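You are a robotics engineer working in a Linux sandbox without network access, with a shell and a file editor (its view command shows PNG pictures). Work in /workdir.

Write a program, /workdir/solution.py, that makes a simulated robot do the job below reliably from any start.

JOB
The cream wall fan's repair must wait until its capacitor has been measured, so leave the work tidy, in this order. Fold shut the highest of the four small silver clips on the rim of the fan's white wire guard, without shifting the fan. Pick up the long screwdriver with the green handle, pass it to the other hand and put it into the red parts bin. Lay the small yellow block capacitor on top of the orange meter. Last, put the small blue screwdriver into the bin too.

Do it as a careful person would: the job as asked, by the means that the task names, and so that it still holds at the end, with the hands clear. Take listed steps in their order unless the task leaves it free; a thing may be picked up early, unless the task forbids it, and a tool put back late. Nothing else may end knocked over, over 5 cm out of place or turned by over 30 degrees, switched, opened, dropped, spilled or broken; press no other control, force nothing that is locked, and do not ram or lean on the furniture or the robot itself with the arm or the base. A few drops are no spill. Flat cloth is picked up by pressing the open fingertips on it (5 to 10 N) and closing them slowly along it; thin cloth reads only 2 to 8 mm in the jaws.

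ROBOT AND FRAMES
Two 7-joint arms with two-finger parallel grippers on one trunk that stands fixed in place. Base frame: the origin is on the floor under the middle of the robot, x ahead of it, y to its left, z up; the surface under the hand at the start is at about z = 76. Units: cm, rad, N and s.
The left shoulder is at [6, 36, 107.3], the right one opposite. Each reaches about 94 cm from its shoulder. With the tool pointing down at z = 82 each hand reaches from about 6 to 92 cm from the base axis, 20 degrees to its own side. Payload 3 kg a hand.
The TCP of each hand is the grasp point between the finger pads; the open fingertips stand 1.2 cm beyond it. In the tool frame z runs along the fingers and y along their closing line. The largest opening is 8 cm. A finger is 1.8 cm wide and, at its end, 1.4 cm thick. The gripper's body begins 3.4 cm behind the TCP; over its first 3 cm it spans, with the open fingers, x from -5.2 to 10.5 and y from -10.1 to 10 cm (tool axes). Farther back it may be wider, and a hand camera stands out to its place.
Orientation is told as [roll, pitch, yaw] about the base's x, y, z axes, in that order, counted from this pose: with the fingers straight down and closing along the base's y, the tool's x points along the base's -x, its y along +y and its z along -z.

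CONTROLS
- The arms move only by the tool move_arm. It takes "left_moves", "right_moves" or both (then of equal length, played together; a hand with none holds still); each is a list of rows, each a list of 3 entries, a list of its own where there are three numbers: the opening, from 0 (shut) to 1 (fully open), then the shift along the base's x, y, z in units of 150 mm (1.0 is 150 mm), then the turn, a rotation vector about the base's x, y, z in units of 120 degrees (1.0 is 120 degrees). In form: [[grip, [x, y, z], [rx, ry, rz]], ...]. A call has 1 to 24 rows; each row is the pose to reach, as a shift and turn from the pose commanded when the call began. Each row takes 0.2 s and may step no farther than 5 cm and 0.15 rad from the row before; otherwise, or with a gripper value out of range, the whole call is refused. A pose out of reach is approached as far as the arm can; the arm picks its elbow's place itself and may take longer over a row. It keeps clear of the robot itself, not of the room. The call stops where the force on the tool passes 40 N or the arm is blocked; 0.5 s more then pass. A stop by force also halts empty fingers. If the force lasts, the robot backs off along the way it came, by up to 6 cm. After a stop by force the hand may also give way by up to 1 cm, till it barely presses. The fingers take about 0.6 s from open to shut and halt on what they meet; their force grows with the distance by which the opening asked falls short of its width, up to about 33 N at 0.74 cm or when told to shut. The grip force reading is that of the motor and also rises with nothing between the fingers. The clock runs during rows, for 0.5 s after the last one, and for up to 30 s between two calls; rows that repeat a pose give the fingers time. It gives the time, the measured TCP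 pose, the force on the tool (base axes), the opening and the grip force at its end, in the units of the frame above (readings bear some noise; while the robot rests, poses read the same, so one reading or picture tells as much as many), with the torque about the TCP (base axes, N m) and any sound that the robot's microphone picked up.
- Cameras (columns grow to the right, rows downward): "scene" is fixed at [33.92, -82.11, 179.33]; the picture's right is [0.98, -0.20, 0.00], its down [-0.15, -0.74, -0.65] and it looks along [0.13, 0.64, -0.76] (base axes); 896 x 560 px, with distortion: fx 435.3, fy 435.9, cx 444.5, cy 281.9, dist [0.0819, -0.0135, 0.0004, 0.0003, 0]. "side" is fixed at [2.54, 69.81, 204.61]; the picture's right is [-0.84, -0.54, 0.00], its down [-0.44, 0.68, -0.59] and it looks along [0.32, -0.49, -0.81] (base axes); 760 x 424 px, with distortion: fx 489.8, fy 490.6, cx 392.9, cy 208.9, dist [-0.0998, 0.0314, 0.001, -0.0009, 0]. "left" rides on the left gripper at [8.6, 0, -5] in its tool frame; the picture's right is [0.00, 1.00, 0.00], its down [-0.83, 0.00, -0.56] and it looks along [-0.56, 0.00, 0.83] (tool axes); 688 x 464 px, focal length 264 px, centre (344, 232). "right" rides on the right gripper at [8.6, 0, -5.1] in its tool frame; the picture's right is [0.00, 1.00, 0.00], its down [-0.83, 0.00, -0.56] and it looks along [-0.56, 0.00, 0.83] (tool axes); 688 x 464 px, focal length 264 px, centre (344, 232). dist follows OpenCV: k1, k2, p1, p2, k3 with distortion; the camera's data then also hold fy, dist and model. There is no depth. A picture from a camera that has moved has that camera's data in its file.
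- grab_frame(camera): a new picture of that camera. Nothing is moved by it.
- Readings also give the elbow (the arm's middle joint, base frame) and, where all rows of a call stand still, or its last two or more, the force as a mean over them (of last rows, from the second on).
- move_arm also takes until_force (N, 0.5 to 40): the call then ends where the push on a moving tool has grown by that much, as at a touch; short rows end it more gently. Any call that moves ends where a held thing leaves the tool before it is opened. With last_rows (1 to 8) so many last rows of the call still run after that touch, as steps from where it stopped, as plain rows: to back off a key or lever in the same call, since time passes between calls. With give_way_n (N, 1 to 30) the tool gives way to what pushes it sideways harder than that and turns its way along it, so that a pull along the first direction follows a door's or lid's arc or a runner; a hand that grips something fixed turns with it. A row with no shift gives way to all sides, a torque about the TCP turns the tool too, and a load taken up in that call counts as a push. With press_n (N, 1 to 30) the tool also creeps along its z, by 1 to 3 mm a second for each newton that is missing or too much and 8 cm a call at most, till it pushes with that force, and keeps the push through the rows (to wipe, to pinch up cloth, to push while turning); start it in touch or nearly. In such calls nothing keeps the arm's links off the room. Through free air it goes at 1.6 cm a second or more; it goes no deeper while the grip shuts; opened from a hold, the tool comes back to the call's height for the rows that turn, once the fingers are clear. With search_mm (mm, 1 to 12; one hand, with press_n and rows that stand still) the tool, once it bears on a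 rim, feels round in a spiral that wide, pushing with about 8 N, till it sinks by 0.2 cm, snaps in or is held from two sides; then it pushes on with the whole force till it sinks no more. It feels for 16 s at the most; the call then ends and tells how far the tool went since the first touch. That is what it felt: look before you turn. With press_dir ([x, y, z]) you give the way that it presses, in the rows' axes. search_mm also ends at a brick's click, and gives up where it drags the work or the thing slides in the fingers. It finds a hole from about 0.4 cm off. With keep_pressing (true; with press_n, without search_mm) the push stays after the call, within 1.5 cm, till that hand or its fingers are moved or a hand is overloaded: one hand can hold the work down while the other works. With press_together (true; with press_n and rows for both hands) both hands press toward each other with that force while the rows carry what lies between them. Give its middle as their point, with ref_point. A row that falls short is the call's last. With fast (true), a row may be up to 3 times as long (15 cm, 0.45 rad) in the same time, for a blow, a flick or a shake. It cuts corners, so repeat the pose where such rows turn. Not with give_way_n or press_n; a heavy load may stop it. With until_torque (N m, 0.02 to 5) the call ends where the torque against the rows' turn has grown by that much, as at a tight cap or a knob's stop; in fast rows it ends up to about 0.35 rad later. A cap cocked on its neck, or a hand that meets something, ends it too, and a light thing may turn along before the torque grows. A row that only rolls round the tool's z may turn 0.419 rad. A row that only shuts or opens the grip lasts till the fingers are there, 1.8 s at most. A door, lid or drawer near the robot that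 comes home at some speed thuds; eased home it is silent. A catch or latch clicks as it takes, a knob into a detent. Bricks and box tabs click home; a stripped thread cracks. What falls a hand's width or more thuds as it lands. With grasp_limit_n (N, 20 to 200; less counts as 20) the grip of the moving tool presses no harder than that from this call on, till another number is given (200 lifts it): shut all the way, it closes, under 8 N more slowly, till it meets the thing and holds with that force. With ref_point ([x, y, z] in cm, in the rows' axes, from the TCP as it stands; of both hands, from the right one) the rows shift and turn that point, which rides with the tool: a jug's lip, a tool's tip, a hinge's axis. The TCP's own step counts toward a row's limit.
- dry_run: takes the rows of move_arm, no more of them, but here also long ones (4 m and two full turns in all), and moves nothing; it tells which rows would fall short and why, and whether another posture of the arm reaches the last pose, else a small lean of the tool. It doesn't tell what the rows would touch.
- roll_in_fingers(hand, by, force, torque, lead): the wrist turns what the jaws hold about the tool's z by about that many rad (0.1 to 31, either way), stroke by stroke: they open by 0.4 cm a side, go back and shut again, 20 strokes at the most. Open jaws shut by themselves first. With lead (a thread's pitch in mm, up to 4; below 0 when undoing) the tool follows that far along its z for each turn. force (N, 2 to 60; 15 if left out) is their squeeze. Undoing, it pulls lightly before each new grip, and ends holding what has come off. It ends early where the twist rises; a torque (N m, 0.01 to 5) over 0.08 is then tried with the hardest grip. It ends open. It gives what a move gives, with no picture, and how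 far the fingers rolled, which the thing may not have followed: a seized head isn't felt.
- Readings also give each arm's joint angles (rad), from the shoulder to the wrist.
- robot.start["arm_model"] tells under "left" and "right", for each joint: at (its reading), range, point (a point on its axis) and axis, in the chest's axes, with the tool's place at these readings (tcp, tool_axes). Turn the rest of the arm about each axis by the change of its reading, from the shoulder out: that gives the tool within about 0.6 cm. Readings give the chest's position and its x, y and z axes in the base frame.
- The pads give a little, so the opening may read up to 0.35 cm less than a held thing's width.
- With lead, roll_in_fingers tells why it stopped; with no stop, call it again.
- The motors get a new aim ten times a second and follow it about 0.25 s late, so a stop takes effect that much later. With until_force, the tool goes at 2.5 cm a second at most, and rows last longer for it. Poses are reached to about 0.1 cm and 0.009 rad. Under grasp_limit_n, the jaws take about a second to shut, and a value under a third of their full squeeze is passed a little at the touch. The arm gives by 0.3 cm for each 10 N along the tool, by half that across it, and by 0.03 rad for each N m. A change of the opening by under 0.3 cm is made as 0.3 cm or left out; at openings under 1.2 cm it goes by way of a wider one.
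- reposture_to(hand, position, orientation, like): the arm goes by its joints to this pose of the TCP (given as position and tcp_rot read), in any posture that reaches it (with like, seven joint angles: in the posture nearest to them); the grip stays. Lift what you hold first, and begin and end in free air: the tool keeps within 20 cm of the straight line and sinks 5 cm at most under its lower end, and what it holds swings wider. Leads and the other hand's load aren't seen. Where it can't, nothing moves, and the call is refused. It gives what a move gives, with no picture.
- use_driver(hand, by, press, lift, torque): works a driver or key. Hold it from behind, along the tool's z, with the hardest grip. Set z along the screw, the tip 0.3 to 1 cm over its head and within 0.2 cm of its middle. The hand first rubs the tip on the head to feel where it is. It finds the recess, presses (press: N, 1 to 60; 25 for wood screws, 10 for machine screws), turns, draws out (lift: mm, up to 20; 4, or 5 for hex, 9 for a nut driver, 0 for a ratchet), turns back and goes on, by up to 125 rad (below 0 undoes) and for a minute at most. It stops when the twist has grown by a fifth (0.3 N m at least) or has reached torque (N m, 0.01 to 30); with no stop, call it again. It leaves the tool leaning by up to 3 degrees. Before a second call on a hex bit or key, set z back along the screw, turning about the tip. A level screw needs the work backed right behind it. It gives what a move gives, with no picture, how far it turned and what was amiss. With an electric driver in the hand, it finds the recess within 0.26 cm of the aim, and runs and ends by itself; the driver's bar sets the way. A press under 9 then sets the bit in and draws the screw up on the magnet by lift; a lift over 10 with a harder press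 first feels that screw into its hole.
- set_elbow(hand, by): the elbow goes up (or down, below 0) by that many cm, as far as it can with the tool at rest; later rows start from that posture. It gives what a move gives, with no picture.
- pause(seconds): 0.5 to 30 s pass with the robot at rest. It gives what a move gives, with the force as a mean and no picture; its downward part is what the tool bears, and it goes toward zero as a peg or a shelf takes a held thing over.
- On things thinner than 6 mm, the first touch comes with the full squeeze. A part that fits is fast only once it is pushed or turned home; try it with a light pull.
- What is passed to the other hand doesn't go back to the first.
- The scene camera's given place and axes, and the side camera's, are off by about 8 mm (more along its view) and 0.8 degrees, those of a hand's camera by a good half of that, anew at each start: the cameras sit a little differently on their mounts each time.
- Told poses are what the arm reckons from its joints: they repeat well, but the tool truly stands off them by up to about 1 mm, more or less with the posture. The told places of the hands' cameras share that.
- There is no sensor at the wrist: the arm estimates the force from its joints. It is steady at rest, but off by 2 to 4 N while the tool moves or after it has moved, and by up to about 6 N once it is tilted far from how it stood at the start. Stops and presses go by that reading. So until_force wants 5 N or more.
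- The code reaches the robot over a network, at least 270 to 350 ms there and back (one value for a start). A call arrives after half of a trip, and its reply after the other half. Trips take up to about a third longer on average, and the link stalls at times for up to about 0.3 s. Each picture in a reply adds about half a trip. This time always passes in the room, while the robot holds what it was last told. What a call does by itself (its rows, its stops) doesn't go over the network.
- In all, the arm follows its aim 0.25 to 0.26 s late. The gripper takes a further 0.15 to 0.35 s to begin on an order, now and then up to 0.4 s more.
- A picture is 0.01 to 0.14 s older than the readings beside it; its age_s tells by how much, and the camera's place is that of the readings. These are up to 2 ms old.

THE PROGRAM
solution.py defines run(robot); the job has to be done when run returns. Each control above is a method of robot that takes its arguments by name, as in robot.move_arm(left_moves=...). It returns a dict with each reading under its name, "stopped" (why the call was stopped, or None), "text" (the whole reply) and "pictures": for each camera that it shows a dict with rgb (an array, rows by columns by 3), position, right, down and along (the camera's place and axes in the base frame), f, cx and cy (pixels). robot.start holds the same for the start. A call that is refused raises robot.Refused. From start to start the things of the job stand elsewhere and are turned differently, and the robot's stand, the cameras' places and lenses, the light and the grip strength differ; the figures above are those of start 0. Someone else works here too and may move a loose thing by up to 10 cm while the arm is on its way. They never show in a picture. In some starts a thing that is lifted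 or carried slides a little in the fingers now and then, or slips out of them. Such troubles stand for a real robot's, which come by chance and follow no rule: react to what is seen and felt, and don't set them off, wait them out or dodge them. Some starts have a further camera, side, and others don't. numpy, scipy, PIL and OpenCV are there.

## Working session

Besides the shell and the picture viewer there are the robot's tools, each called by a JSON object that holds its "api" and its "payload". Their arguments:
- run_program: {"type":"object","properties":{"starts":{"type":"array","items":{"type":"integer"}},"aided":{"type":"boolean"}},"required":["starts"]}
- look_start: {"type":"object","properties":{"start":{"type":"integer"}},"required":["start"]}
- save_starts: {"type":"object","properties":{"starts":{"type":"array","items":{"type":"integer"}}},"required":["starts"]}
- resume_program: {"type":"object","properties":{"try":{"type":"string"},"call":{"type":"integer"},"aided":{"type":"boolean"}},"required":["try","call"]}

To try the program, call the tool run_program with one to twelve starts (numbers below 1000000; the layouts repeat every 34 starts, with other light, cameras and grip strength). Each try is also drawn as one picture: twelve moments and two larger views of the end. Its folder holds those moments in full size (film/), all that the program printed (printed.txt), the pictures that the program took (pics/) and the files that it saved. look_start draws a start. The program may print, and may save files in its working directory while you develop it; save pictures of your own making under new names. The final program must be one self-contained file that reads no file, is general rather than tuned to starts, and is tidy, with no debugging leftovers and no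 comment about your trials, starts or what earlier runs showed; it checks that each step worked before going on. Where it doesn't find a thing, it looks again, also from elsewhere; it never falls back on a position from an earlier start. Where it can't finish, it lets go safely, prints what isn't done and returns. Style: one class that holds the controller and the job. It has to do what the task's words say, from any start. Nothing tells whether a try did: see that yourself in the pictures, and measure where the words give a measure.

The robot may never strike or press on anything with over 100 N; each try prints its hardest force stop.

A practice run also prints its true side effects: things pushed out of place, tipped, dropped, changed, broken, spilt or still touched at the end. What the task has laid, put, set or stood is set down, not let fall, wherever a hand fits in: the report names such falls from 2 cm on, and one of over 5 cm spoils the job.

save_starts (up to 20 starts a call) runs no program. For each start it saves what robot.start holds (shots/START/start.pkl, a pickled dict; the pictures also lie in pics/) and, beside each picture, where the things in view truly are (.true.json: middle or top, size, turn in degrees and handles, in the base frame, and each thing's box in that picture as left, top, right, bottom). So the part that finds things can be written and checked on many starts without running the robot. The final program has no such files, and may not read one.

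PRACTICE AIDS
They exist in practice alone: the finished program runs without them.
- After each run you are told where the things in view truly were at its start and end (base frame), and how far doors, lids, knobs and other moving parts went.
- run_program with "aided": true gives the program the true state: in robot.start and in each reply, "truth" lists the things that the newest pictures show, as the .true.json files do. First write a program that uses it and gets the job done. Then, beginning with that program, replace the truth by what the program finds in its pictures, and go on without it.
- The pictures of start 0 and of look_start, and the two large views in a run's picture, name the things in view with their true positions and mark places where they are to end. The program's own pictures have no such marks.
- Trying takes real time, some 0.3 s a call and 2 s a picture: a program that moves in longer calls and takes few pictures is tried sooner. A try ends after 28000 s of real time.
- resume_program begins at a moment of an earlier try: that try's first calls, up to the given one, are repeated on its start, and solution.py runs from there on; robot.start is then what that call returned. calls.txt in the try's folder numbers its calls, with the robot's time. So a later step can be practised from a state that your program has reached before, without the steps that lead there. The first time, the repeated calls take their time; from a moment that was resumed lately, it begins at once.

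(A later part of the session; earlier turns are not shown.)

```bash
cd /workdir && awk '/STEP pass/,/STEP lay/' runs/012_start2/log.txt | cut -c1-190
```

```text
STEP pass the green screwdriver over and put it in the bin
  131 find.look_at.park.go_to.travel.swing l [30.1, 78.0, 124.0] F[-1, 0, 0] w0.0 q[-1.0, -0.2, -0.0, 1.9, 0.0, 1.5, -1.0] 
  136 find.look_at.travel.swing r [78.4, -12.9, 104.3] F[0, -3, 0] w7.99 q[0.4, 0.6, 0.0, 1.4, -0.3, 1.0, -2.1] 
  [pic 16 right find.look_at]
LOC green [88.1, -15.3, 76.0, 11.2] err [-0.07, 0.03, -0.2, 0.24] [(1.05, 88, -15, 11), (0.79, 78, -17, 192)]
  142 pick.travel.swing r [82.5, -16.3, 91.9] F[1, -2, 0] w7.99 q[0.1, 0.7, 0.2, 1.6, -0.4, 0.3, -2.8] 
  [pic 17 right pick]
LOC green [88.2, -15.3, 76.0, 11.4] err [-0.02, 0.04, -0.2, 0.42] [(1.05, 88, -15, 11), (0.78, 79, -17, 192)]
  144 pick.grip r [82.5, -16.3, 91.9] F[0, -2, 0] w5.51 q[0.1, 0.7, 0.2, 1.6, -0.4, 0.3, -2.8] 
  148 pick.glide r [82.5, -16.4, 81.8] F[2, -1, 2] w5.51 q[0.1, 0.9, 0.1, 1.5, -0.4, 0.2, -2.8] 
  151 pick.glide r [82.6, -16.4, 77.8] F[1, -1, 2] w5.51 q[0.1, 1.0, 0.1, 1.4, -0.4, 0.2, -2.8] 
  [pic 18 right pick.still_there]
STILL green score 0.95 apart 0.05 err [-0.02, 0.04, -0.2, 0.42]
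  153 pick.grip r [82.6, -16.5, 77.8] F[3, -2, 1] w2.34 q[0.1, 1.0, 0.1, 1.4, -0.4, 0.2, -2.8] 
  156 pick.shift.glide r [82.5, -16.4, 83.8] F[1, -2, -1] w2.34 q[0.1, 0.9, 0.2, 1.5, -0.4, 0.2, -2.8] 
  [pic 19 right hand_over.check_load.check_load]
LOAD True [ 0.2 -1.3 -0.2] -0.98 -0.96 [-0.1 -0.  -0.1]
  164 hand_over.travel.glide r [82.5, -16.4, 93.0] F[2, -1, -1] w2.34 q[0.1, 0.7, 0.2, 1.6, -0.4, 0.4, -2.8] 
  166 hand_over.travel.carry r [59.7, -3.4, 93.1] F[2, -2, 0] w0.0 q[0.8, 0.3, -0.3, 2.2, -0.8, 0.2, -1.7] stopped in row 12 (right hand): the held thing left the tool; the comm heard: thud
PRINT Trying to pass the green screwdriver over and put it in the bin: the green left the right hand.
  170 find.look_at.travel.swing r [55.7, -0.3, 104.3] F[2, -1, 1] w0.0 q[0.7, 0.2, 0.0, 2.0, -0.4, 0.9, -1.7] 
  172 find.look_at.grip r [55.7, -0.3, 104.3] F[2, -1, 0] w7.99 q[0.7, 0.2, 0.0, 2.0, -0.4, 0.9, -1.7] 
  [pic 20 right find.look_at]
LOC green [70.4, 10.8, 76.0, 341.5] err [-0.0, -0.11, 0.3, 0.48] [(1.05, 70, 11, 341), (1.05, 70, 11, 341), (0.8, 61, 14, 161)]
  178 find.look_at.park.go_to.travel.swing r [29.9, -78.0, 124.0] F[0, 0, 0] w7.99 q[-1.0, -0.2, -0.0, 1.9, 0.0, 1.5, -1.1] 
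  183 find.look_at.travel.swing l [60.8, 9.0, 104.4] F[-2, 0, -1] w0.0 q[0.5, 0.1, 0.0, 2.0, -0.4, 0.8, -1.8] 
  185 find.look_at.grip l [60.8, 9.0, 104.4] F[-2, 0, -1] w7.99 q[0.5, 0.1, 0.0, 2.0, -0.4, 0.8, -1.8] 
  [pic 21 left find.look_at]
LOC green [70.6, 10.9, 76.0, 341.2] err [0.18, -0.01, 0.3, 0.2] [(1.04, 71, 11, 341), (0.83, 61, 14, 521)]
  193 pick.park.go_to.travel.swing l [30.0, 78.1, 124.0] F[1, 0, 0] w7.99 q[-1.0, -0.2, -0.0, 1.9, -0.0, 1.5, -1.0] 
  198 pick.travel.swing r [65.2, 12.7, 91.8] F[2, -1, 1] w7.99 q[0.8, 0.7, -0.0, 1.4, -0.6, 0.8, -1.6] 
  [pic 22 right pick]
LOC green [70.4, 10.8, 76.0, 341.5] err [0.03, -0.06, 0.3, 0.55] [(1.05, 70, 11, 342), (0.8, 61, 14, 521)]
  201 pick.grip r [65.2, 12.7, 91.8] F[1, -1, 1] w5.47 q[0.8, 0.7, -0.0, 1.4, -0.6, 0.8, -1.6] 
  205 pick.glide r [65.0, 12.7, 81.8] F[2, -2, 2] w5.47 q[0.8, 0.9, -0.1, 1.4, -0.7, 0.7, -1.5] 
  208 pick.glide r [65.0, 12.7, 77.9] F[1, 0, 1] w5.47 q[0.8, 1.0, -0.1, 1.4, -0.7, 0.6, -1.5] 
  [pic 23 right pick.still_there]
STILL green score 0.96 apart 0.05 err [0.03, -0.06, 0.3, 0.55]
  210 pick.grip r [64.9, 12.7, 77.8] F[1, -1, 1] w2.34 q[0.8, 1.0, -0.1, 1.4, -0.7, 0.7, -1.5] 
  213 pick.shift.glide r [65.0, 12.6, 83.8] F[2, -2, 0] w2.34 q[0.8, 0.9, -0.0, 1.4, -0.7, 0.7, -1.6] 
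  [pic 24 right hand_over.check_load.check_load]
LOAD True [ 0.2 -0.6 -0.1] -0.97 -0.95 [-0.1 -0.  -0.1]
  222 hand_over.travel.carry r [44.2, 5.5, 90.5] F[3, -2, -1] w2.34 q[1.1, 0.2, -0.3, 2.3, -1.3, 0.3, -0.6] 
  226 hand_over.travel.swing l [63.9, 6.4, 111.0] F[-3, 3, 2] w7.99 q[0.2, 0.9, 0.1, 0.8, 1.0, 2.2, -0.3] 
  228 hand_over.travel.glide l [63.9, 6.5, 92.9] F[-3, 3, 4] w7.99 q[0.2, 1.1, 0.0, 0.9, 0.9, 2.1, -0.5] 
  230 hand_over.grip l [64.0, 6.5, 92.8] F[-3, 3, 3] w5.0 q[0.2, 1.1, 0.0, 0.9, 0.9, 2.1, -0.5] 
  [pic 25 right hand_over.check_load.check_load]
  [pic 26 left hand_over.check_load.check_load]
LOAD True [-0.1  0.5  0. ] -0.86 -0.86 [-0.1 -0.   0.1]
  236 hand_over.glide l [57.0, 1.5, 90.4] F[-3, 3, 4] w5.0 q[0.3, 0.9, 0.0, 1.3, 0.9, 1.8, -0.7] 
  238 hand_over.grip l [57.0, 1.5, 90.4] F[-3, 2, 3] w0.43 q[0.3, 0.9, 0.0, 1.3, 0.9, 1.8, -0.7] 
  240 hand_over.release.grip r [44.3, 5.6, 90.5] F[0, -1, 1] w3.92 q[1.1, 0.2, -0.3, 2.3, -1.3, 0.3, -0.6] 
  241 hand_over.release.shift.glide r [42.8, 5.3, 92.7] F[2, -2, 0] w3.92 q[1.1, 0.2, -0.3, 2.4, -1.3, 0.3, -0.7] 
  242 hand_over.release.shift.glide r [39.1, 4.6, 97.8] F[2, -2, 1] w3.92 q[1.2, -0.0, -0.2, 2.5, -1.1, 0.5, -0.8] 
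  247 put.park.go_to.travel.swing r [30.0, -78.0, 123.9] F[3, -1, 0] w3.92 q[-1.1, -0.2, 0.0, 1.9, -0.0, 1.5, -1.1] 
  249 put.travel.glide l [57.0, 1.4, 93.0] F[-2, 2, 3] w0.43 q[0.3, 0.9, 0.0, 1.4, 0.9, 1.9, -0.7] 
  254 put.travel.carry l [43.9, -16.5, 102.1] F[-2, 1, 1] w0.43 q[1.2, 0.4, -0.3, 1.7, 0.1, 1.1, 1.1] 
  [pic 27 left put.check_load.check_load]
LOAD True [ 0.  -2.7  0.2] -0.90 -0.86 [ 0.2  0.  -0. ]
  [pic 28 left put.still_there]
STILL bin score 0.80 apart 0.08 err [-0.09, -0.03, 0.0, 0.04]
  263 put.glide l [44.0, -16.6, 88.0] F[-2, 1, 1] w0.43 q[1.2, 0.6, -0.3, 1.8, 0.2, 0.8, 1.1] 
  264 put.glide l [43.9, -16.6, 85.8] F[0, 1, 4] w0.43 q[1.2, 0.6, -0.3, 1.8, 0.2, 0.8, 1.1] 
  266 put.release.grip l [43.9, -16.6, 85.6] F[-2, 0, 1] w2.05 q[1.2, 0.6, -0.3, 1.8, 0.2, 0.8, 1.1] 
  268 put.release.shift.glide l [43.9, -16.5, 91.2] F[-2, 0, -2] w2.05 q[1.2, 0.5, -0.3, 1.8, 0.2, 0.9, 1.1] 
  270 put.release.shift.glide l [43.9, -16.5, 104.0] F[0, 0, -2] w2.05 q[1.2, 0.3, -0.3, 1.7, 0.1, 1.1, 1.2] 
  276 look_at.travel.swing l [33.0, -14.9, 110.3] F[-1, 3, 0] w2.05 q[1.1, -0.1, 0.0, 2.2, -0.3, 0.8, -2.4] 
  278 look_at.grip l [33.0, -14.9, 110.3] F[-1, 2, 0] w7.99 q[1.1, -0.1, 0.0, 2.2, -0.3, 0.8, -2.4] 
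  [pic 29 left look_at]
LOC bin [38.5, -18.0, 76.0, 285.6] err [-0.1, 0.05, 0.0, -0.39] [(0.87, 39, -18, 286), (0.82, 40, -17, 466), (0.53, 41, -13, 556)]
LOC green [38.3, -17.9, 76.7, 17.3] err [0.12, 0.12, 0.8, 0.33] [(0.85, 38, -18, 17), (0.73, 29, -21, 197)]
STEP lay the capacitor on the meter
```

{"api": "run_program", "payload": {"starts": [1,5,8,12,14,16,18,22,29,30,33], "aided": true}}

```text
start 1: the program ran to its end; ended at 346 s after 142 calls; force stops 0; side effects: none; picture: runs/013_start1/film.png
truly, at the start (base frame, cm): upper loop-side guard clip middle [83.3, 37.7, 106.0], turned to 80.0 degrees (shut 0.0, open 80.0); green screwdriver middle [88.2, -15.2, 77.4], turned 11.0 degrees; odds bin middle [43.9, -10.3, 82.2], turned -17.0 degrees; old capacitor middle [50.3, 12.4, 76.9], turned -33.0 degrees; capacitor meter middle [40.2, 25.3, 78.3], turned -52.0 degrees; small blue screwdriver middle [34.2, -39.7, 76.8], turned -24.0 degrees
truly, at the end (base frame, cm): green screwdriver middle [43.8, -10.4, 77.6], turned -107.0 degrees; odds bin middle [43.9, -10.3, 82.2], turned -17.0 degrees; old capacitor middle [40.6, 25.3, 80.5], turned -52.0 degrees; capacitor meter middle [40.2, 25.3, 78.3], turned -53.0 degrees; small blue screwdriver middle [41.4, -12.0, 77.8], turned -14.0 degrees
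truly, parts that move: upper loop-side guard clip turns from 0 (shut) to 80 (open) degrees: 80 at the start, 0.1 to 80 on the way, 0.1 at the end; pliers handle turns from 0 (shut) to 32 (open) degrees: 0.2 at the start, 0.2 to 0.2 on the way, 0.2 at the end; meter test key slides from 0 (shut) to 2 (open) mm: -0 at the start, -0 to -0 on the way, -0 at the end; fan head turns from 0 (shut) to 35 (open) degrees: 0.1 at the start, 0.1 to 0.2 on the way, 0.2 at the end; fan rotor turns from 0 (shut) to 360 (open) degrees: -0 at the start, -0.1 to -0 on the way, -0.1 at the end; fan tilt joint turns from 0 (shut) to 25 (open) degrees: -0 at the start, -0 to -0 on the way, -0 at the end; meter needle turns from 0 (shut) to 90 (open) degrees: 0 at the start, 0 to 0 on the way, 0 at the end; fan speed knob turns from 0 (shut) to 135 (open) degrees: 0 at the start, 0 to 0 on the way, 0 at the end
All done.

start 5: the program ran to its end; ended at 368 s after 143 calls; force stops 0; side effects: none; picture: runs/013_start5/film.png
truly, at the start (base frame, cm): upper loop-side guard clip middle [88.3, 32.6, 106.0], turned to 80.0 degrees (shut 0.0, open 80.0); green screwdriver middle [93.2, -20.3, 77.4], turned 11.0 degrees; odds bin middle [43.0, -17.9, 82.2], turned 27.0 degrees; old capacitor middle [53.6, 3.6, 76.9], turned 40.0 degrees; capacitor meter middle [44.7, 21.6, 78.3], turned 156.0 degrees; small blue screwdriver middle [36.6, -39.5, 76.8], turned -90.0 degrees
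truly, at the end (base frame, cm): upper loop-side guard clip middle [89.3, 32.9, 106.3], turned to 0.1 degrees (shut 0.0, open 80.0); green screwdriver middle [43.1, -18.1, 77.6], turned 117.0 degrees; odds bin middle [43.0, -17.9, 82.2], turned 27.0 degrees; old capacitor middle [44.3, 21.3, 80.5], turned 155.0 degrees; capacitor meter middle [44.8, 21.6, 78.3], turned 156.0 degrees; small blue screwdriver middle [42.3, -21.4, 78.3], turned 30.0 degrees
truly, parts that move: upper loop-side guard clip turns from 0 (shut) to 80 (open) degrees: 80 at the start, 0.1 to 80 on the way, 0.1 at the end; meter test key slides from 0 (shut) to 2 (open) mm: -0 at the start, -0 to -0 on the way, -0 at the end; fan head turns from 0 (shut) to 35 (open) degrees: 0.1 at the start, 0.1 to 0.2 on the way, 0.2 at the end; meter needle turns from 0 (shut) to 90 (open) degrees: 0 at the start, 0 to 0 on the way, 0 at the end; fan rotor turns from 0 (shut) to 360 (open) degrees: -0 at the start, -0 to -0 on the way, -0 at the end; fan tilt joint turns from 0 (shut) to 25 (open) degrees: -0 at the start, -0 to -0 on the way, 0 at the end; upper neck-side guard clip turns from 0 (shut) to 80 (open) degrees: 80 at the start, 80 to 80 on the way, 80 at the end; lower neck-side guard clip turns from 0 (shut) to 80 (open) degrees: 80 at the start, 80 to 80 on the way, 80 at the end
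All done.

start 8: the program ran to its end; ended at 515 s after 177 calls; force stops 0; side effects: none; picture: runs/013_start8/film.png
truly, at the start (base frame, cm): upper loop-side guard clip middle [88.3, 42.6, 106.0], turned to 80.0 degrees (shut 0.0, open 80.0); green screwdriver middle [93.2, -10.3, 77.4], turned 11.0 degrees; odds bin middle [46.3, -1.7, 82.2], turned 8.0 degrees; old capacitor middle [39.2, 26.7, 76.9], turned -167.0 degrees; capacitor meter middle [41.1, 37.4, 78.3], turned 68.0 degrees; small blue screwdriver middle [40.5, -33.2, 76.8], turned 21.0 degrees; meter test key middle [47.8, 34.7, 79.8], slid to -0.0 (shut 0.0, open 0.2)
truly, at the end (base frame, cm): upper loop-side guard clip middle [88.3, 42.6, 106.0], turned to 80.0 degrees (shut 0.0, open 80.0); green screwdriver middle [93.2, -10.3, 77.4], turned 11.0 degrees; odds bin middle [46.3, -1.7, 82.2], turned 8.0 degrees; old capacitor middle [39.2, 26.7, 76.9], turned -167.0 degrees; capacitor meter middle [41.1, 37.4, 78.3], turned 68.0 degrees; small blue screwdriver middle [40.5, -33.2, 76.8], turned 21.0 degrees
truly, parts that move: upper loop-side guard clip turns from 0 (shut) to 80 (open) degrees: 80 at the start, 80 to 80 on the way, 80 at the end; meter test key slides from 0 (shut) to 2 (open) mm: -0 at the start, -0 to -0 on the way, -0 at the end; fan head turns from 0 (shut) to 35 (open) degrees: 0.1 at the start, 0.1 to 0.1 on the way, 0.1 at the end; meter needle turns from 0 (shut) to 90 (open) degrees: 0 at the start, 0 to 0 on the way, 0 at the end; pliers handle turns from 0 (shut) to 32 (open) degrees: 0.2 at the start, 0.2 to 0.2 on the way, 0.2 at the end; fan rotor turns from 0 (shut) to 360 (open) degrees: -0 at the start, -0 to -0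 on the way, -0 at the end; fan tilt joint turns from 0 (shut) to 25 (open) degrees: -0 at the start, -0 to -0 on the way, -0 at the end; fan speed knob turns from 0 (shut) to 135 (open) degrees: 0 at the start, 0 to 0 on the way, 0 at the end
Trying to shut the clip: the fan is nowhere to be seen.
Trying to shut the clip: the fan is nowhere to be seen.
Trying to shut the clip: the fan is nowhere to be seen.
Not done: shut the clip; pass the green screwdriver over and put it in the bin; lay the capacitor on the meter; put the blue screwdriver in the bin.

start 12: the program ran to its end; ended at 366 s after 141 calls; force stops 0; side effects: none; picture: runs/013_start12/film.png
truly, at the start (base frame, cm): upper loop-side guard clip middle [78.3, 32.7, 106.0], turned to 80.0 degrees (shut 0.0, open 80.0); green screwdriver middle [83.2, -20.2, 77.4], turned 11.0 degrees; odds bin middle [39.1, -14.4, 82.2], turned -85.0 degrees; old capacitor middle [35.1, 0.3, 76.9], turned 38.0 degrees; capacitor meter middle [45.2, 30.4, 78.3], turned -60.0 degrees; small blue screwdriver middle [44.4, -38.1, 76.8], turned 85.0 degrees
truly, at the end (base frame, cm): upper loop-side guard clip middle [79.3, 32.9, 106.3], turned to 0.1 degrees (shut 0.0, open 80.0); green screwdriver middle [39.3, -14.7, 77.6], turned 3.0 degrees; odds bin middle [39.1, -14.4, 82.2], turned -85.0 degrees; old capacitor middle [45.7, 30.5, 81.1], turned -49.0 degrees; capacitor meter middle [45.2, 30.4, 78.3], turned -60.0 degrees; small blue screwdriver middle [36.9, -16.6, 78.3], turned 87.0 degrees
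truly, parts that move: upper loop-side guard clip turns from 0 (shut) to 80 (open) degrees: 80 at the start, 0.1 to 80 on the way, 0.1 at the end; pliers handle turns from 0 (shut) to 32 (open) degrees: 0.2 at the start, 0.2 to 0.2 on the way, 0.2 at the end; meter test key slides from 0 (shut) to 2 (open) mm: -0 at the start, -0 to -0 on the way, -0 at the end; meter needle turns from 0 (shut) to 90 (open) degrees: 0 at the start, 0 to 0 on the way, 0 at the end; fan head turns from 0 (shut) to 35 (open) degrees: 0.1 at the start, 0.1 to 0.2 on the way, 0.2 at the end; fan rotor turns from 0 (shut) to 360 (open) degrees: -0 at the start, -0.1 to -0 on the way, -0 at the end; fan tilt joint turns from 0 (shut) to 25 (open) degrees: -0 at the start, -0 to -0 on the way, -0 at the end; upper neck-side guard clip turns from 0 (shut) to 80 (open) degrees: 80 at the start, 80 to 80 on the way, 80 at the end
All done.

start 14: the program ran to its end; ended at 347 s after 140 calls; force stops 1, the hardest at 40 N; side effects: none; picture: runs/013_start14/film.png
truly, at the start (base frame, cm): upper loop-side guard clip middle [83.3, 37.7, 106.0], turned to 80.0 degrees (shut 0.0, open 80.0); green screwdriver middle [88.2, -15.2, 77.4], turned 11.0 degrees; odds bin middle [44.0, -17.1, 82.2], turned -89.0 degrees; old capacitor middle [31.5, 14.2, 76.9], turned 105.0 degrees; capacitor meter middle [45.0, 42.6, 78.3], turned 29.0 degrees; small blue screwdriver middle [33.2, -36.4, 76.8], turned 90.0 degrees
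truly, at the end (base frame, cm): green screwdriver middle [43.9, -17.1, 77.6], turned -179.0 degrees; odds bin middle [44.0, -17.0, 82.2], turned -89.0 degrees; old capacitor middle [44.4, 42.6, 80.5], turned -151.0 degrees; capacitor meter middle [45.0, 42.6, 78.3], turned 29.0 degrees; small blue screwdriver middle [42.0, -19.6, 77.2], turned 91.0 degrees
truly, parts that move: upper loop-side guard clip turns from 0 (shut) to 80 (open) degrees: 80 at the start, 0.1 to 80 on the way, 0.1 at the end; pliers handle turns from 0 (shut) to 32 (open) degrees: 0.2 at the start, 0.2 to 0.2 on the way, 0.2 at the end; meter test key slides from 0 (shut) to 2 (open) mm: -0 at the start, -0 to -0 on the way, -0 at the end; fan head turns from 0 (shut) to 35 (open) degrees: 0.1 at the start, 0.1 to 0.2 on the way, 0.2 at the end; fan rotor turns from 0 (shut) to 360 (open) degrees: -0 at the start, -0.1 to -0 on the way, -0.1 at the end; fan tilt joint turns from 0 (shut) to 25 (open) degrees: -0 at the start, -0 to -0 on the way, -0 at the end; meter needle turns from 0 (shut) to 90 (open) degrees: 0 at the start, 0 to 0 on the way, 0 at the end; upper neck-side guard clip turns from 0 (shut) to 80 (open) degrees: 80 at the start, 80 to 80 on the way, 80 at the end
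All done.

start 16: the program ran to its end; ended at 406 s after 153 calls; force stops 0; side effects: none; picture: runs/013_start16/film.png
truly, at the start (base frame, cm): upper loop-side guard clip middle [78.3, 37.6, 106.0], turned to 80.0 degrees (shut 0.0, open 80.0); green screwdriver middle [83.2, -15.3, 77.4], turned 11.0 degrees; odds bin middle [29.6, -0.5, 82.2], turned -179.0 degrees; old capacitor middle [31.7, 15.6, 76.9], turned 112.0 degrees; capacitor meter middle [43.7, 37.7, 78.3], turned 111.0 degrees; small blue screwdriver middle [41.9, -19.4, 76.8], turned 44.0 degrees; meter needle middle [40.8, 35.1, 79.8], turned to 0.0 degrees (shut 0.0, open 90.0); meter test key middle [50.4, 40.3, 79.8], slid to -0.0 (shut 0.0, open 0.2)
truly, at the end (base frame, cm): upper loop-side guard clip middle [79.3, 37.9, 106.3], turned to 0.1 degrees (shut 0.0, open 80.0); green screwdriver middle [33.0, 2.4, 80.5], turned 82.0 degrees; odds bin middle [28.8, -0.7, 82.2], turned 179.0 degrees; old capacitor middle [43.1, 38.4, 80.5], turned -69.0 degrees; capacitor meter middle [43.7, 37.7, 78.3], turned 111.0 degrees; small blue screwdriver middle [26.4, 2.1, 77.2], turned -11.0 degrees
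truly, parts that move: upper loop-side guard clip turns from 0 (shut) to 80 (open) degrees: 80 at the start, 0.1 to 80 on the way, 0.1 at the end; meter needle turns from 0 (shut) to 90 (open) degrees: 0 at the start, 0 to 0 on the way, 0 at the end; meter test key slides from 0 (shut) to 2 (open) mm: -0 at the start, -0 to -0 on the way, -0 at the end; pliers handle turns from 0 (shut) to 32 (open) degrees: 0.2 at the start, 0.2 to 0.2 on the way, 0.2 at the end; fan head turns from 0 (shut) to 35 (open) degrees: 0.1 at the start, 0.1 to 0.2 on the way, 0.2 at the end; fan rotor turns from 0 (shut) to 360 (open) degrees: -0 at the start, -0.2 to -0 on the way, -0.2 at the end; fan tilt joint turns from 0 (shut) to 25 (open) degrees: -0 at the start, -0 to -0 on the way, -0 at the end; upper neck-side guard clip turns from 0 (shut) to 80 (open) degrees: 80 at the start, 80 to 80 on the way, 80 at the end
Trying to pass the green screwdriver over and put it in the bin: the green left the left hand.
Trying to lay the capacitor on the meter: the right arm found no way.
Trying to put the blue screwdriver in the bin: the blue is not between the fingers.
All done.

start 18: the program ran to its end; ended at 570 s after 223 calls; force stops 0; side effects: none; picture: runs/013_start18/film.png
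truly, at the start (base frame, cm): upper loop-side guard clip middle [78.3, 22.6, 106.0], turned to 80.0 degrees (shut 0.0, open 80.0); green screwdriver middle [83.2, -30.3, 77.4], turned 11.0 degrees; odds bin middle [34.8, -19.5, 82.2], turned -178.0 degrees; old capacitor middle [25.6, -3.2, 76.9], turned -167.0 degrees; capacitor meter middle [35.5, 26.7, 78.3], turned 90.0 degrees; small blue screwdriver middle [33.4, -42.9, 76.8], turned -84.0 degrees
truly, at the end (base frame, cm): green screwdriver middle [34.7, -19.1, 77.6], turned -88.0 degrees; odds bin middle [34.8, -19.5, 82.2], turned -178.0 degrees; old capacitor middle [35.2, 26.4, 80.5], turned -91.0 degrees; capacitor meter middle [35.5, 26.7, 78.3], turned 90.0 degrees; small blue screwdriver middle [33.4, -42.9, 76.8], turned -84.0 degrees
truly, parts that move: upper loop-side guard clip turns from 0 (shut) to 80 (open) degrees: 80 at the start, 0.1 to 80 on the way, 0.1 at the end; meter test key slides from 0 (shut) to 2 (open) mm: -0 at the start, -0 to -0 on the way, -0 at the end; fan head turns from 0 (shut) to 35 (open) degrees: 0.1 at the start, 0.1 to 0.2 on the way, 0.2 at the end; fan rotor turns from 0 (shut) to 360 (open) degrees: -0 at the start, -0.1 to -0 on the way, -0 at the end; fan tilt joint turns from 0 (shut) to 25 (open) degrees: -0 at the start, -0 to -0 on the way, 0 at the end; meter needle turns from 0 (shut) to 90 (open) degrees: 0 at the start, 0 to 0 on the way, 0 at the end; upper neck-side guard clip turns from 0 (shut) to 80 (open) degrees: 80 at the start, 80 to 80 on the way, 80 at the end; fan speed knob turns from 0 (shut) to 135 (open) degrees: 0 at the start, 0 to 0 on the way, 0 at the end
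Trying to put the blue screwdriver in the bin: the blue is not between the fingers.
Trying to put the blue screwdriver in the bin: the blue is not between the fingers.
Trying to put the blue screwdriver in the bin: the blue is not between the fingers.
Trying to put the blue screwdriver in the bin: the blue is not between the fingers.
Trying to put the blue screwdriver in the bin: the blue is not between the fingers.
Trying to put the blue screwdriver in the bin: the blue is not between the fingers.
Trying to put the blue screwdriver in the bin: the blue is not between the fingers.
Trying to put the blue screwdriver in the bin: the blue is not between the fingers.
Trying to put the blue screwdriver in the bin: the blue is not between the fingers.
Not done: put the blue screwdriver in the bin.

start 22: the program ran to its end; ended at 86 s after 25 calls; force stops 0; side effects: none; picture: runs/013_start22/film.png
truly, at the start (base frame, cm): upper loop-side guard clip middle [83.3, 32.6, 106.0], turned to 80.0 degrees (shut 0.0, open 80.0); green screwdriver middle [88.2, -20.3, 77.4], turned 11.0 degrees; odds bin middle [42.7, -17.9, 82.2], turned 122.0 degrees; old capacitor middle [43.0, -1.8, 76.9], turned 170.0 degrees; capacitor meter middle [45.8, 37.3, 78.3], turned -3.0 degrees; small blue screwdriver middle [31.7, -41.2, 76.8], turned -158.0 degrees; meter test key middle [45.4, 30.1, 79.8], slid to -0.0 (shut 0.0, open 0.2)
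truly, at the end (base frame, cm): upper loop-side guard clip middle [83.3, 32.6, 106.0], turned to 80.0 degrees (shut 0.0, open 80.0); green screwdriver middle [88.2, -20.3, 77.4], turned 11.0 degrees; odds bin middle [42.7, -17.9, 82.2], turned 122.0 degrees; old capacitor middle [43.0, -1.8, 76.9], turned 170.0 degrees; capacitor meter middle [45.8, 37.3, 78.3], turned -3.0 degrees; small blue screwdriver middle [31.7, -41.2, 76.8], turned -158.0 degrees
truly, parts that move: upper loop-side guard clip turns from 0 (shut) to 80 (open) degrees: 80 at the start, 80 to 80 on the way, 80 at the end; meter test key slides from 0 (shut) to 2 (open) mm: -0 at the start, -0 to -0 on the way, -0 at the end; pliers handle turns from 0 (shut) to 32 (open) degrees: 0.2 at the start, 0.2 to 0.2 on the way, 0.2 at the end; fan head turns from 0 (shut) to 35 (open) degrees: 0.1 at the start, 0.1 to 0.1 on the way, 0.1 at the end; fan rotor turns from 0 (shut) to 360 (open) degrees: -0 at the start, -0 to -0 on the way, -0 at the end; fan tilt joint turns from 0 (shut) to 25 (open) degrees: -0 at the start, -0 to -0 on the way, -0 at the end; lower loop-side guard clip turns from 0 (shut) to 80 (open) degrees: 80 at the start, 80 to 80 on the way, 80 at the end; meter needle turns from 0 (shut) to 90 (open) degrees: 0 at the start, 0 to 0 on the way, 0 at the end
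Trying to shut the clip: the left hand has no clear way there.
Trying to shut the clip: the left hand has no clear way there.
Trying to shut the clip: the left hand has no clear way there.
Not done: shut the clip; pass the green screwdriver over and put it in the bin; lay the capacitor on the meter; put the blue screwdriver in the bin.

start 29: the program ran to its end; ended at 363 s after 147 calls; force stops 0; side effects: none; picture: runs/013_start29/film.png
truly, at the start (base frame, cm): upper loop-side guard clip middle [93.3, 37.6, 106.0], turned to 80.0 degrees (shut 0.0, open 80.0); green screwdriver middle [98.2, -15.3, 77.4], turned 11.0 degrees; odds bin middle [54.1, -17.5, 82.2], turned -91.0 degrees; old capacitor middle [48.1, 9.6, 76.9], turned 81.0 degrees; capacitor meter middle [47.6, 27.5, 78.3], turned -16.0 degrees; small blue screwdriver middle [46.5, -37.9, 76.8], turned 98.0 degrees
truly, at the end (base frame, cm): green screwdriver middle [53.7, -17.8, 77.6], turned -180.0 degrees; odds bin middle [53.9, -17.5, 82.2], turned -91.0 degrees; old capacitor middle [47.1, 27.9, 80.5], turned 165.0 degrees; capacitor meter middle [47.6, 27.5, 78.3], turned -16.0 degrees; small blue screwdriver middle [51.4, -19.5, 77.8], turned 85.0 degrees
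truly, parts that move: upper loop-side guard clip turns from 0 (shut) to 80 (open) degrees: 80 at the start, 0.1 to 80 on the way, 0.1 at the end; meter test key slides from 0 (shut) to 2 (open) mm: -0 at the start, -0 to -0 on the way, -0 at the end; fan head turns from 0 (shut) to 35 (open) degrees: 0.1 at the start, 0.1 to 0.2 on the way, 0.2 at the end; meter needle turns from 0 (shut) to 90 (open) degrees: 0 at the start, 0 to 0 on the way, 0 at the end; fan rotor turns from 0 (shut) to 360 (open) degrees: -0 at the start, -0.1 to -0 on the way, -0 at the end; fan tilt joint turns from 0 (shut) to 25 (open) degrees: -0 at the start, -0 to -0 on the way, -0 at the end; upper neck-side guard clip turns from 0 (shut) to 80 (open) degrees: 80 at the start, 80 to 80 on the way, 80 at the end; lower loop-side guard clip turns from 0 (shut) to 80 (open) degrees: 80 at the start, 80 to 80 on the way, 80 at the end
Trying to lay the capacitor on the meter: the capacitor is not between the fingers.
All done.

start 30: the program ran to its end; ended at 387 s after 154 calls; force stops 0; side effects: none; picture: runs/013_start30/film.png
truly, at the start (base frame, cm): upper loop-side guard clip middle [78.3, 27.6, 106.0], turned to 80.0 degrees (shut 0.0, open 80.0); green screwdriver middle [83.2, -25.3, 77.4], turned 11.0 degrees; odds bin middle [33.8, -15.7, 82.2], turned 17.0 degrees; old capacitor middle [41.8, 1.7, 76.9], turned 152.0 degrees; capacitor meter middle [37.7, 20.0, 78.3], turned -143.0 degrees; small blue screwdriver middle [42.7, -38.0, 76.8], turned -69.0 degrees
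truly, at the end (base frame, cm): upper loop-side guard clip middle [79.3, 27.9, 106.3], turned to 0.1 degrees (shut 0.0, open 80.0); green screwdriver middle [33.6, -15.4, 77.4], turned -74.0 degrees; odds bin middle [33.8, -15.7, 82.2], turned 17.0 degrees; old capacitor middle [37.8, 19.9, 80.5], turned -143.0 degrees; capacitor meter middle [37.7, 20.0, 78.3], turned -143.0 degrees; small blue screwdriver middle [31.9, -18.5, 77.6], turned -168.0 degrees
truly, parts that move: upper loop-side guard clip turns from 0 (shut) to 80 (open) degrees: 80 at the start, 0.1 to 80 on the way, 0.1 at the end; pliers handle turns from 0 (shut) to 32 (open) degrees: 0.2 at the start, 0.2 to 0.2 on the way, 0.2 at the end; meter test key slides from 0 (shut) to 2 (open) mm: -0 at the start, -0 to -0 on the way, -0 at the end; fan head turns from 0 (shut) to 35 (open) degrees: 0.1 at the start, 0.1 to 0.2 on the way, 0.2 at the end; fan rotor turns from 0 (shut) to 360 (open) degrees: -0 at the start, -0.1 to -0 on the way, -0.1 at the end; lower loop-side guard clip turns from 0 (shut) to 80 (open) degrees: 80 at the start, 80 to 80 on the way, 80 at the end; fan tilt joint turns from 0 (shut) to 25 (open) degrees: -0 at the start, -0 to -0 on the way, -0 at the end; meter needle turns from 0 (shut) to 90 (open) degrees: 0 at the start, 0 to 0 on the way, 0 at the end
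Trying to put the blue screwdriver in the bin: the blue is not between the fingers.
All done.

start 33: the program ran to its end; ended at 226 s after 101 calls; force stops 0; side effects: wall fan was pushed out of place; picture: runs/013_start33/film.png
truly, at the start (base frame, cm): upper loop-side guard clip middle [93.3, 37.7, 106.0], turned to 80.0 degrees (shut 0.0, open 80.0); green screwdriver middle [98.2, -15.2, 77.4], turned 11.0 degrees; odds bin middle [46.5, -5.9, 82.2], turned 166.0 degrees; old capacitor middle [52.4, 16.3, 76.9], turned -114.0 degrees; capacitor meter middle [63.7, 27.0, 78.3], turned -166.0 degrees; small blue screwdriver middle [39.5, -28.4, 76.8], turned 90.0 degrees
truly, at the end (base frame, cm): green screwdriver middle [98.2, -15.2, 77.4], turned 11.0 degrees; odds bin middle [46.5, -5.9, 82.2], turned 166.0 degrees; old capacitor middle [52.4, 16.3, 76.9], turned -114.0 degrees; capacitor meter middle [63.7, 27.0, 78.3], turned -166.0 degrees; small blue screwdriver middle [39.5, -28.4, 76.8], turned 90.0 degrees
truly, parts that move: upper loop-side guard clip turns from 0 (shut) to 80 (open) degrees: 80 at the start, 33.7 to 80 on the way, 33.7 at the end; meter test key slides from 0 (shut) to 2 (open) mm: -0 at the start, -0 to -0 on the way, -0 at the end; meter needle turns from 0 (shut) to 90 (open) degrees: 0 at the start, 0 to 0 on the way, 0 at the end; fan head turns from 0 (shut) to 35 (open) degrees: 0.1 at the start, 0 to 0.2 on the way, -0 at the end; fan rotor turns from 0 (shut) to 360 (open) degrees: -0 at the start, -8.9 to -0 on the way, -8.9 at the end; fan tilt joint turns from 0 (shut) to 25 (open) degrees: -0 at the start, -0 to 0.3 on the way, 0.3 at the end; upper neck-side guard clip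 turns from 0 (shut) to 80 (open) degrees: 80 at the start, 80 to 80 on the way, 80 at the end; lower loop-side guard clip turns from 0 (shut) to 80 (open) degrees: 80 at the start, 80 to 80 on the way, 80 at the end
Trying to shut the clip: the guard's rim did not show clearly.
Trying to shut the clip: the clip did not click shut.
Trying to shut the clip: the guard's rim did not show clearly.
Not done: shut the clip; pass the green screwdriver over and put it in the bin; lay the capacitor on the meter; put the blue screwdriver in the bin.
```

```bash
cd /workdir && for s in 8 22 33; do echo == $s; grep -E "^(RIM|LOC|CAL|PRINT|REFUSED)|stopped|meet|short" runs/013_start$s/log.txt | cut -c1-200 | head -24; done; echo; grep -B4 -A3 "40 N\|passed" runs/013_start14/log.txt | cut -c1-200; grep -n stopped runs/013_start14/log.txt | cut -c1-220
```

```text
== 8
LOC fan None  [(0.27, 129, 98, 318), (0.23, 129, 25, 311), (0.19, 104, 81, 217)]
CAL right [ 0.03  0.31 -0.47] [0.01 0.34 0.55] [1.07 1.   0.91]
CAL left [0.03 0.12 0.2 ] [-0.01 -0.2   0.11] [1.02 1.   0.93]
LOC bin [46.3, -1.2, 76.0, 367.8] err [0.02, 0.45, 0.0, -0.16] [(1.02, 46, -1, 368), (1.0, 46, -2, 8), (0.97, 47, -2, 9)]
LOC meter [41.1, 37.4, 76.0, 66.7] err [0.03, -0.02, 0.0, -1.28] [(0.79, 41, 37, 67), (0.42, 34, 41, 248), (0.3, 70, 3, 546)]
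LOC capacitor [39.7, 26.8, 76.0, 13.2] err [0.13, 0.05, 0.0, 0.18] [(1.06, 40, 27, 13), (1.03, 40, 27, 13), (0.85, 90, -35, 188)]
LOC green [93.3, -10.5, 76.0, 11.1] err [0.09, -0.16, -0.2, 0.14] [(1.13, 93, -10, 11), (1.12, 93, -10, 371), (0.96, 84, -12, 191)]
LOC blue [40.4, -33.1, 76.0, 22.3] err [-0.12, 0.1, 0.0, 1.27] [(1.02, 40, -33, 22), (1.01, 40, -33, 382), (0.85, 37, -35, 202)]
LOC fan None  [(0.44, 75, -6, 408), (0.32, 116, 34, 304), (0.23, 92, 52, 110)]
LOC spare [60.1, 14.7, 76.0, 93.4] err [0.09, -0.27, 0.0, 3.37] [(0.86, 60, 15, 93), (0.84, 60, 15, 83), (0.34, 71, 13, 94)]
LOC fan None  [(0.52, 68, -7, 80), (0.37, 76, -38, 297)]
LOC fan None  []
LOC fan None  [(0.46, 56, -31, 202), (0.42, 69, -3, 72), (0.35, 84, -17, 292)]
LOC fan None  [(0.4, 76, -47, 302), (0.34, 63, -16, 94)]
LOC fan [78.8, -5.7, 76.0, 54.2] err [-22.73, -41.63, 0.0, 23.89] BIG [(0.6, 79, -6, 54), (0.35, 79, -26, 319), (0.0, 118, -37, 108)]
LOC fan None  [(0.41, 73, -16, 98), (0.38, 86, -38, 315), (0.32, 81, -16, 59)]
LOC fan None  [(0.45, 87, -13, 86), (0.25, 65, -14, 105), (0.0, 110, -56, 235)]
LOC fan None  [(0.45, 101, -30, 253), (0.34, 113, 22, 278), (0.24, 103, 50, 95)]
LOC fan None  [(0.44, 73, 29, 148), (0.3, 106, 14, 287), (0.0, 79, -6, 54)]
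LOC fan None  [(0.35, 93, -43, 290), (0.27, 85, -16, 84), (0.24, 65, -25, 115)]
LOC fan None  [(0.57, 102, 35, 28), (0.39, 91, 3, 228), (0.26, 103, -36, 267)]
LOC fan None  [(0.39, 77, -14, 94), (0.39, 77, -14, 94), (0.23, 99, -44, 259)]
LOC fan None  [(0.25, 88, 42, 105), (0.19, 59, -4, 123), (0.14, 77, -1, 52)]
LOC fan None  [(0.33, 101, 37, 31), (0.23, 89, -26, -31), (0.16, 111, 10, 18)]
== 22
LOC fan [96.1, 25.1, 76.0, 30.0] err [-0.44, -0.86, 0.0, -0.29] BIG [(0.71, 96, 25, 30), (0.46, 87, 37, 90), (0.06, 95, -10, 255)]
CAL right [ 0.24 -0.05 -0.38] [-0.34 -0.04  0.36] [1.03 1.   0.97]
CAL left [ 0.08 -0.18 -0.36] [0.37 0.51 0.47] [1.04 1.   0.96]
LOC bin [42.6, -18.1, 76.0, 122.3] err [-0.06, -0.15, 0.0, 0.29] [(1.06, 43, -18, 122), (1.04, 43, -19, 122), (1.04, 43, -18, 122)]
LOC meter [45.7, 37.1, 76.0, -3.0] err [-0.12, -0.17, 0.0, -0.04] [(0.99, 46, 37, -3), (0.62, 46, 46, 177), (0.46, 46, 43, 436)]
LOC capacitor [43.4, -2.0, 76.0, 170.1] err [0.06, -0.14, 0.0, 0.09] [(1.01, 43, -2, 170), (1.0, 43, -2, 170), (0.98, 43, -2, 171)]
LOC green [88.2, -20.5, 76.0, 10.9] err [-0.04, -0.23, -0.2, -0.13] [(1.15, 88, -21, 11), (1.14, 88, -21, 371), (0.95, 79, -22, 192)]
LOC blue [31.7, -41.2, 76.0, 202.4] err [-0.01, 0.05, 0.0, 0.39] [(0.97, 32, -41, 202), (0.97, 32, -41, 202), (0.82, 35, -40, 382)]
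LOC fan [107.7, 18.8, 76.0, 295.3] err [11.18, -7.11, 0.0, -95.02] BIG [(0.46, 108, 19, 295), (0.38, 96, 26, 32), (0.25, 91, 42, 111)]
LOC spare [55.0, 4.7, 76.0, 88.4] err [-0.02, -0.28, 0.0, -1.62] [(0.86, 55, 5, 88), (0.85, 55, 5, 88), (0.84, 55, 5, 89)]
PRINT Trying to shut the clip: the left hand has no clear way there.
PRINT Trying to shut the clip: the left hand has no clear way there.
PRINT Trying to shut the clip: the left hand has no clear way there.
PRINT Not done: shut the clip; pass the green screwdriver over and put it in the bin; lay the capacitor on the meter; put the blue screwdriver in the bin.
== 33
LOC fan [106.9, 29.7, 76.0, 387.3] err [0.32, -1.24, 0.0, -2.99] BIG [(0.67, 107, 30, 387), (0.67, 107, 30, 27), (0.4, 97, 4, 252)]
CAL right [ 0.06 -0.27  0.75] [-0.24  0.18 -0.73] [1.06 1.   0.96]
CAL left [ 0.02  0.07 -0.08] [-0.06  0.61  0.08] [1.02 1.   0.97]
LOC bin [46.4, -6.6, 76.0, 167.0] err [-0.11, -0.73, 0.0, 1.03] BIG [(1.02, 46, -7, 167), (0.99, 47, -6, 167), (0.93, 46, -8, 347)]
LOC meter [63.8, 27.1, 76.0, 194.8] err [0.08, 0.05, 0.0, 0.81] [(0.93, 64, 27, 195), (0.83, 64, 27, 195), (0.62, 66, 19, 15)]
LOC capacitor [52.6, 16.6, 76.0, 65.8] err [0.03, 0.02, 0.0, -0.18] [(1.03, 53, 17, 66), (0.98, 52, 17, 67), (0.94, 52, 17, 68)]
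LOC green [98.2, -15.1, 76.0, 371.2] err [0.04, 0.07, -0.2, 0.18] [(1.09, 98, -15, 371), (1.08, 98, -15, 12), (0.96, 89, -17, 191)]
LOC blue [39.5, -28.3, 76.0, 90.6] err [-0.01, 0.06, 0.0, 0.59] [(1.03, 39, -28, 91), (0.97, 39, -28, 452), (0.86, 40, -32, 272)]
LOC fan [82.4, 33.4, 76.0, 135.1] err [-24.17, 2.49, 0.0, 104.82] BIG [(0.74, 82, 33, 135), (0.64, 106, 31, 390), (0.6, 105, 33, 38)]
LOC spare [64.9, 9.9, 76.0, 85.9] err [-0.06, 0.0, 0.0, -4.11] [(0.85, 65, 10, 86), (0.17, 75, -5, 68), (0.12, 81, 1, 90)]
RIM [ 80.75  33.1   76.   126.94] clarity 0.27 [-21.19   6.    12.61]
LOC fan [105.0, 33.3, 76.0, 33.3] err [-1.54, 2.37, 0.0, 3.05] BIG [(0.65, 105, 33, 33), (0.33, 92, 38, 98), (0.15, 105, 2, 241)]
PRINT Trying to shut the clip: the guard's rim did not show clearly.
RIM [106.51  30.96  76.    30.48] clarity 1.09 [-0.05 -0.    0.03]
PRINT Trying to shut the clip: the clip did not click shut.
RIM [105.82  26.61  76.    22.87] clarity 0.31 [-5.71  4.32  0.26]
LOC fan [109.6, 24.3, 76.0, 5.3] err [-4.21, -5.02, 0.0, -24.94] BIG [(0.7, 110, 24, 5), (0.7, 110, 24, 5), (0.36, 86, -6, 176)]
PRINT Trying to shut the clip: the guard's rim did not show clearly.
REFUSED reposture_to left it found no way there; nothing moved [30.0, 78.0, 124.0]
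PRINT Not done: shut the clip; pass the green screwdriver over and put it in the bin; lay the capacitor on the meter; put the blue screwdriver in the bin.

  258 put.travel.carry l [44.7, 42.9, 87.1] F[1, 0, -1] w1.92 q[0.2, 0.0, -0.4, 2.6, 0.1, 0.8, 0.2] 
  259 put.travel.glide l [44.8, 42.9, 85.8] F[0, 0, 0] w1.92 q[0.2, 0.1, -0.4, 2.6, 0.2, 0.7, 0.2] 
  [pic 28 left put.still_there]
STILL meter score 0.90 apart 0.25 err [-0.17, -0.07, 0.0, -0.54]
  263 put.glide l [44.8, 42.9, 81.6] F[0, 2, 1] w1.92 q[0.2, 0.2, -0.4, 2.6, 0.3, 0.6, 0.1] stopped in row 9 (left hand): the force on the tool passed its limit a
  264 put.shift.glide l [44.8, 42.9, 81.7] F[1, 2, 0] w1.92 q[0.2, 0.2, -0.4, 2.6, 0.3, 0.7, 0.1] 
  265 put.release.grip l [44.8, 42.9, 81.7] F[1, 2, 0] w3.52 q[0.2, 0.2, -0.4, 2.6, 0.3, 0.7, 0.1] 
  266 put.release.shift.glide l [44.8, 42.9, 83.6] F[2, 2, -2] w3.52 q[0.3, 0.2, -0.4, 2.6, 0.2, 0.7, 0.1] 
131:  263 put.glide l [44.8, 42.9, 81.6] F[0, 2, 1] w1.92 q[0.2, 0.2, -0.4, 2.6, 0.3, 0.6, 0.1] stopped in row 9 (left hand): the force on the tool passed its limit a
168:  325 put.glide r [41.7, -21.5, 82.9] F[3, 0, -1] w1.56 q[0.5, 0.2, 0.0, 2.5, -0.5, 0.9, -0.6] stopped in row 4 (right hand): the force on the tool changed by as muc
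```

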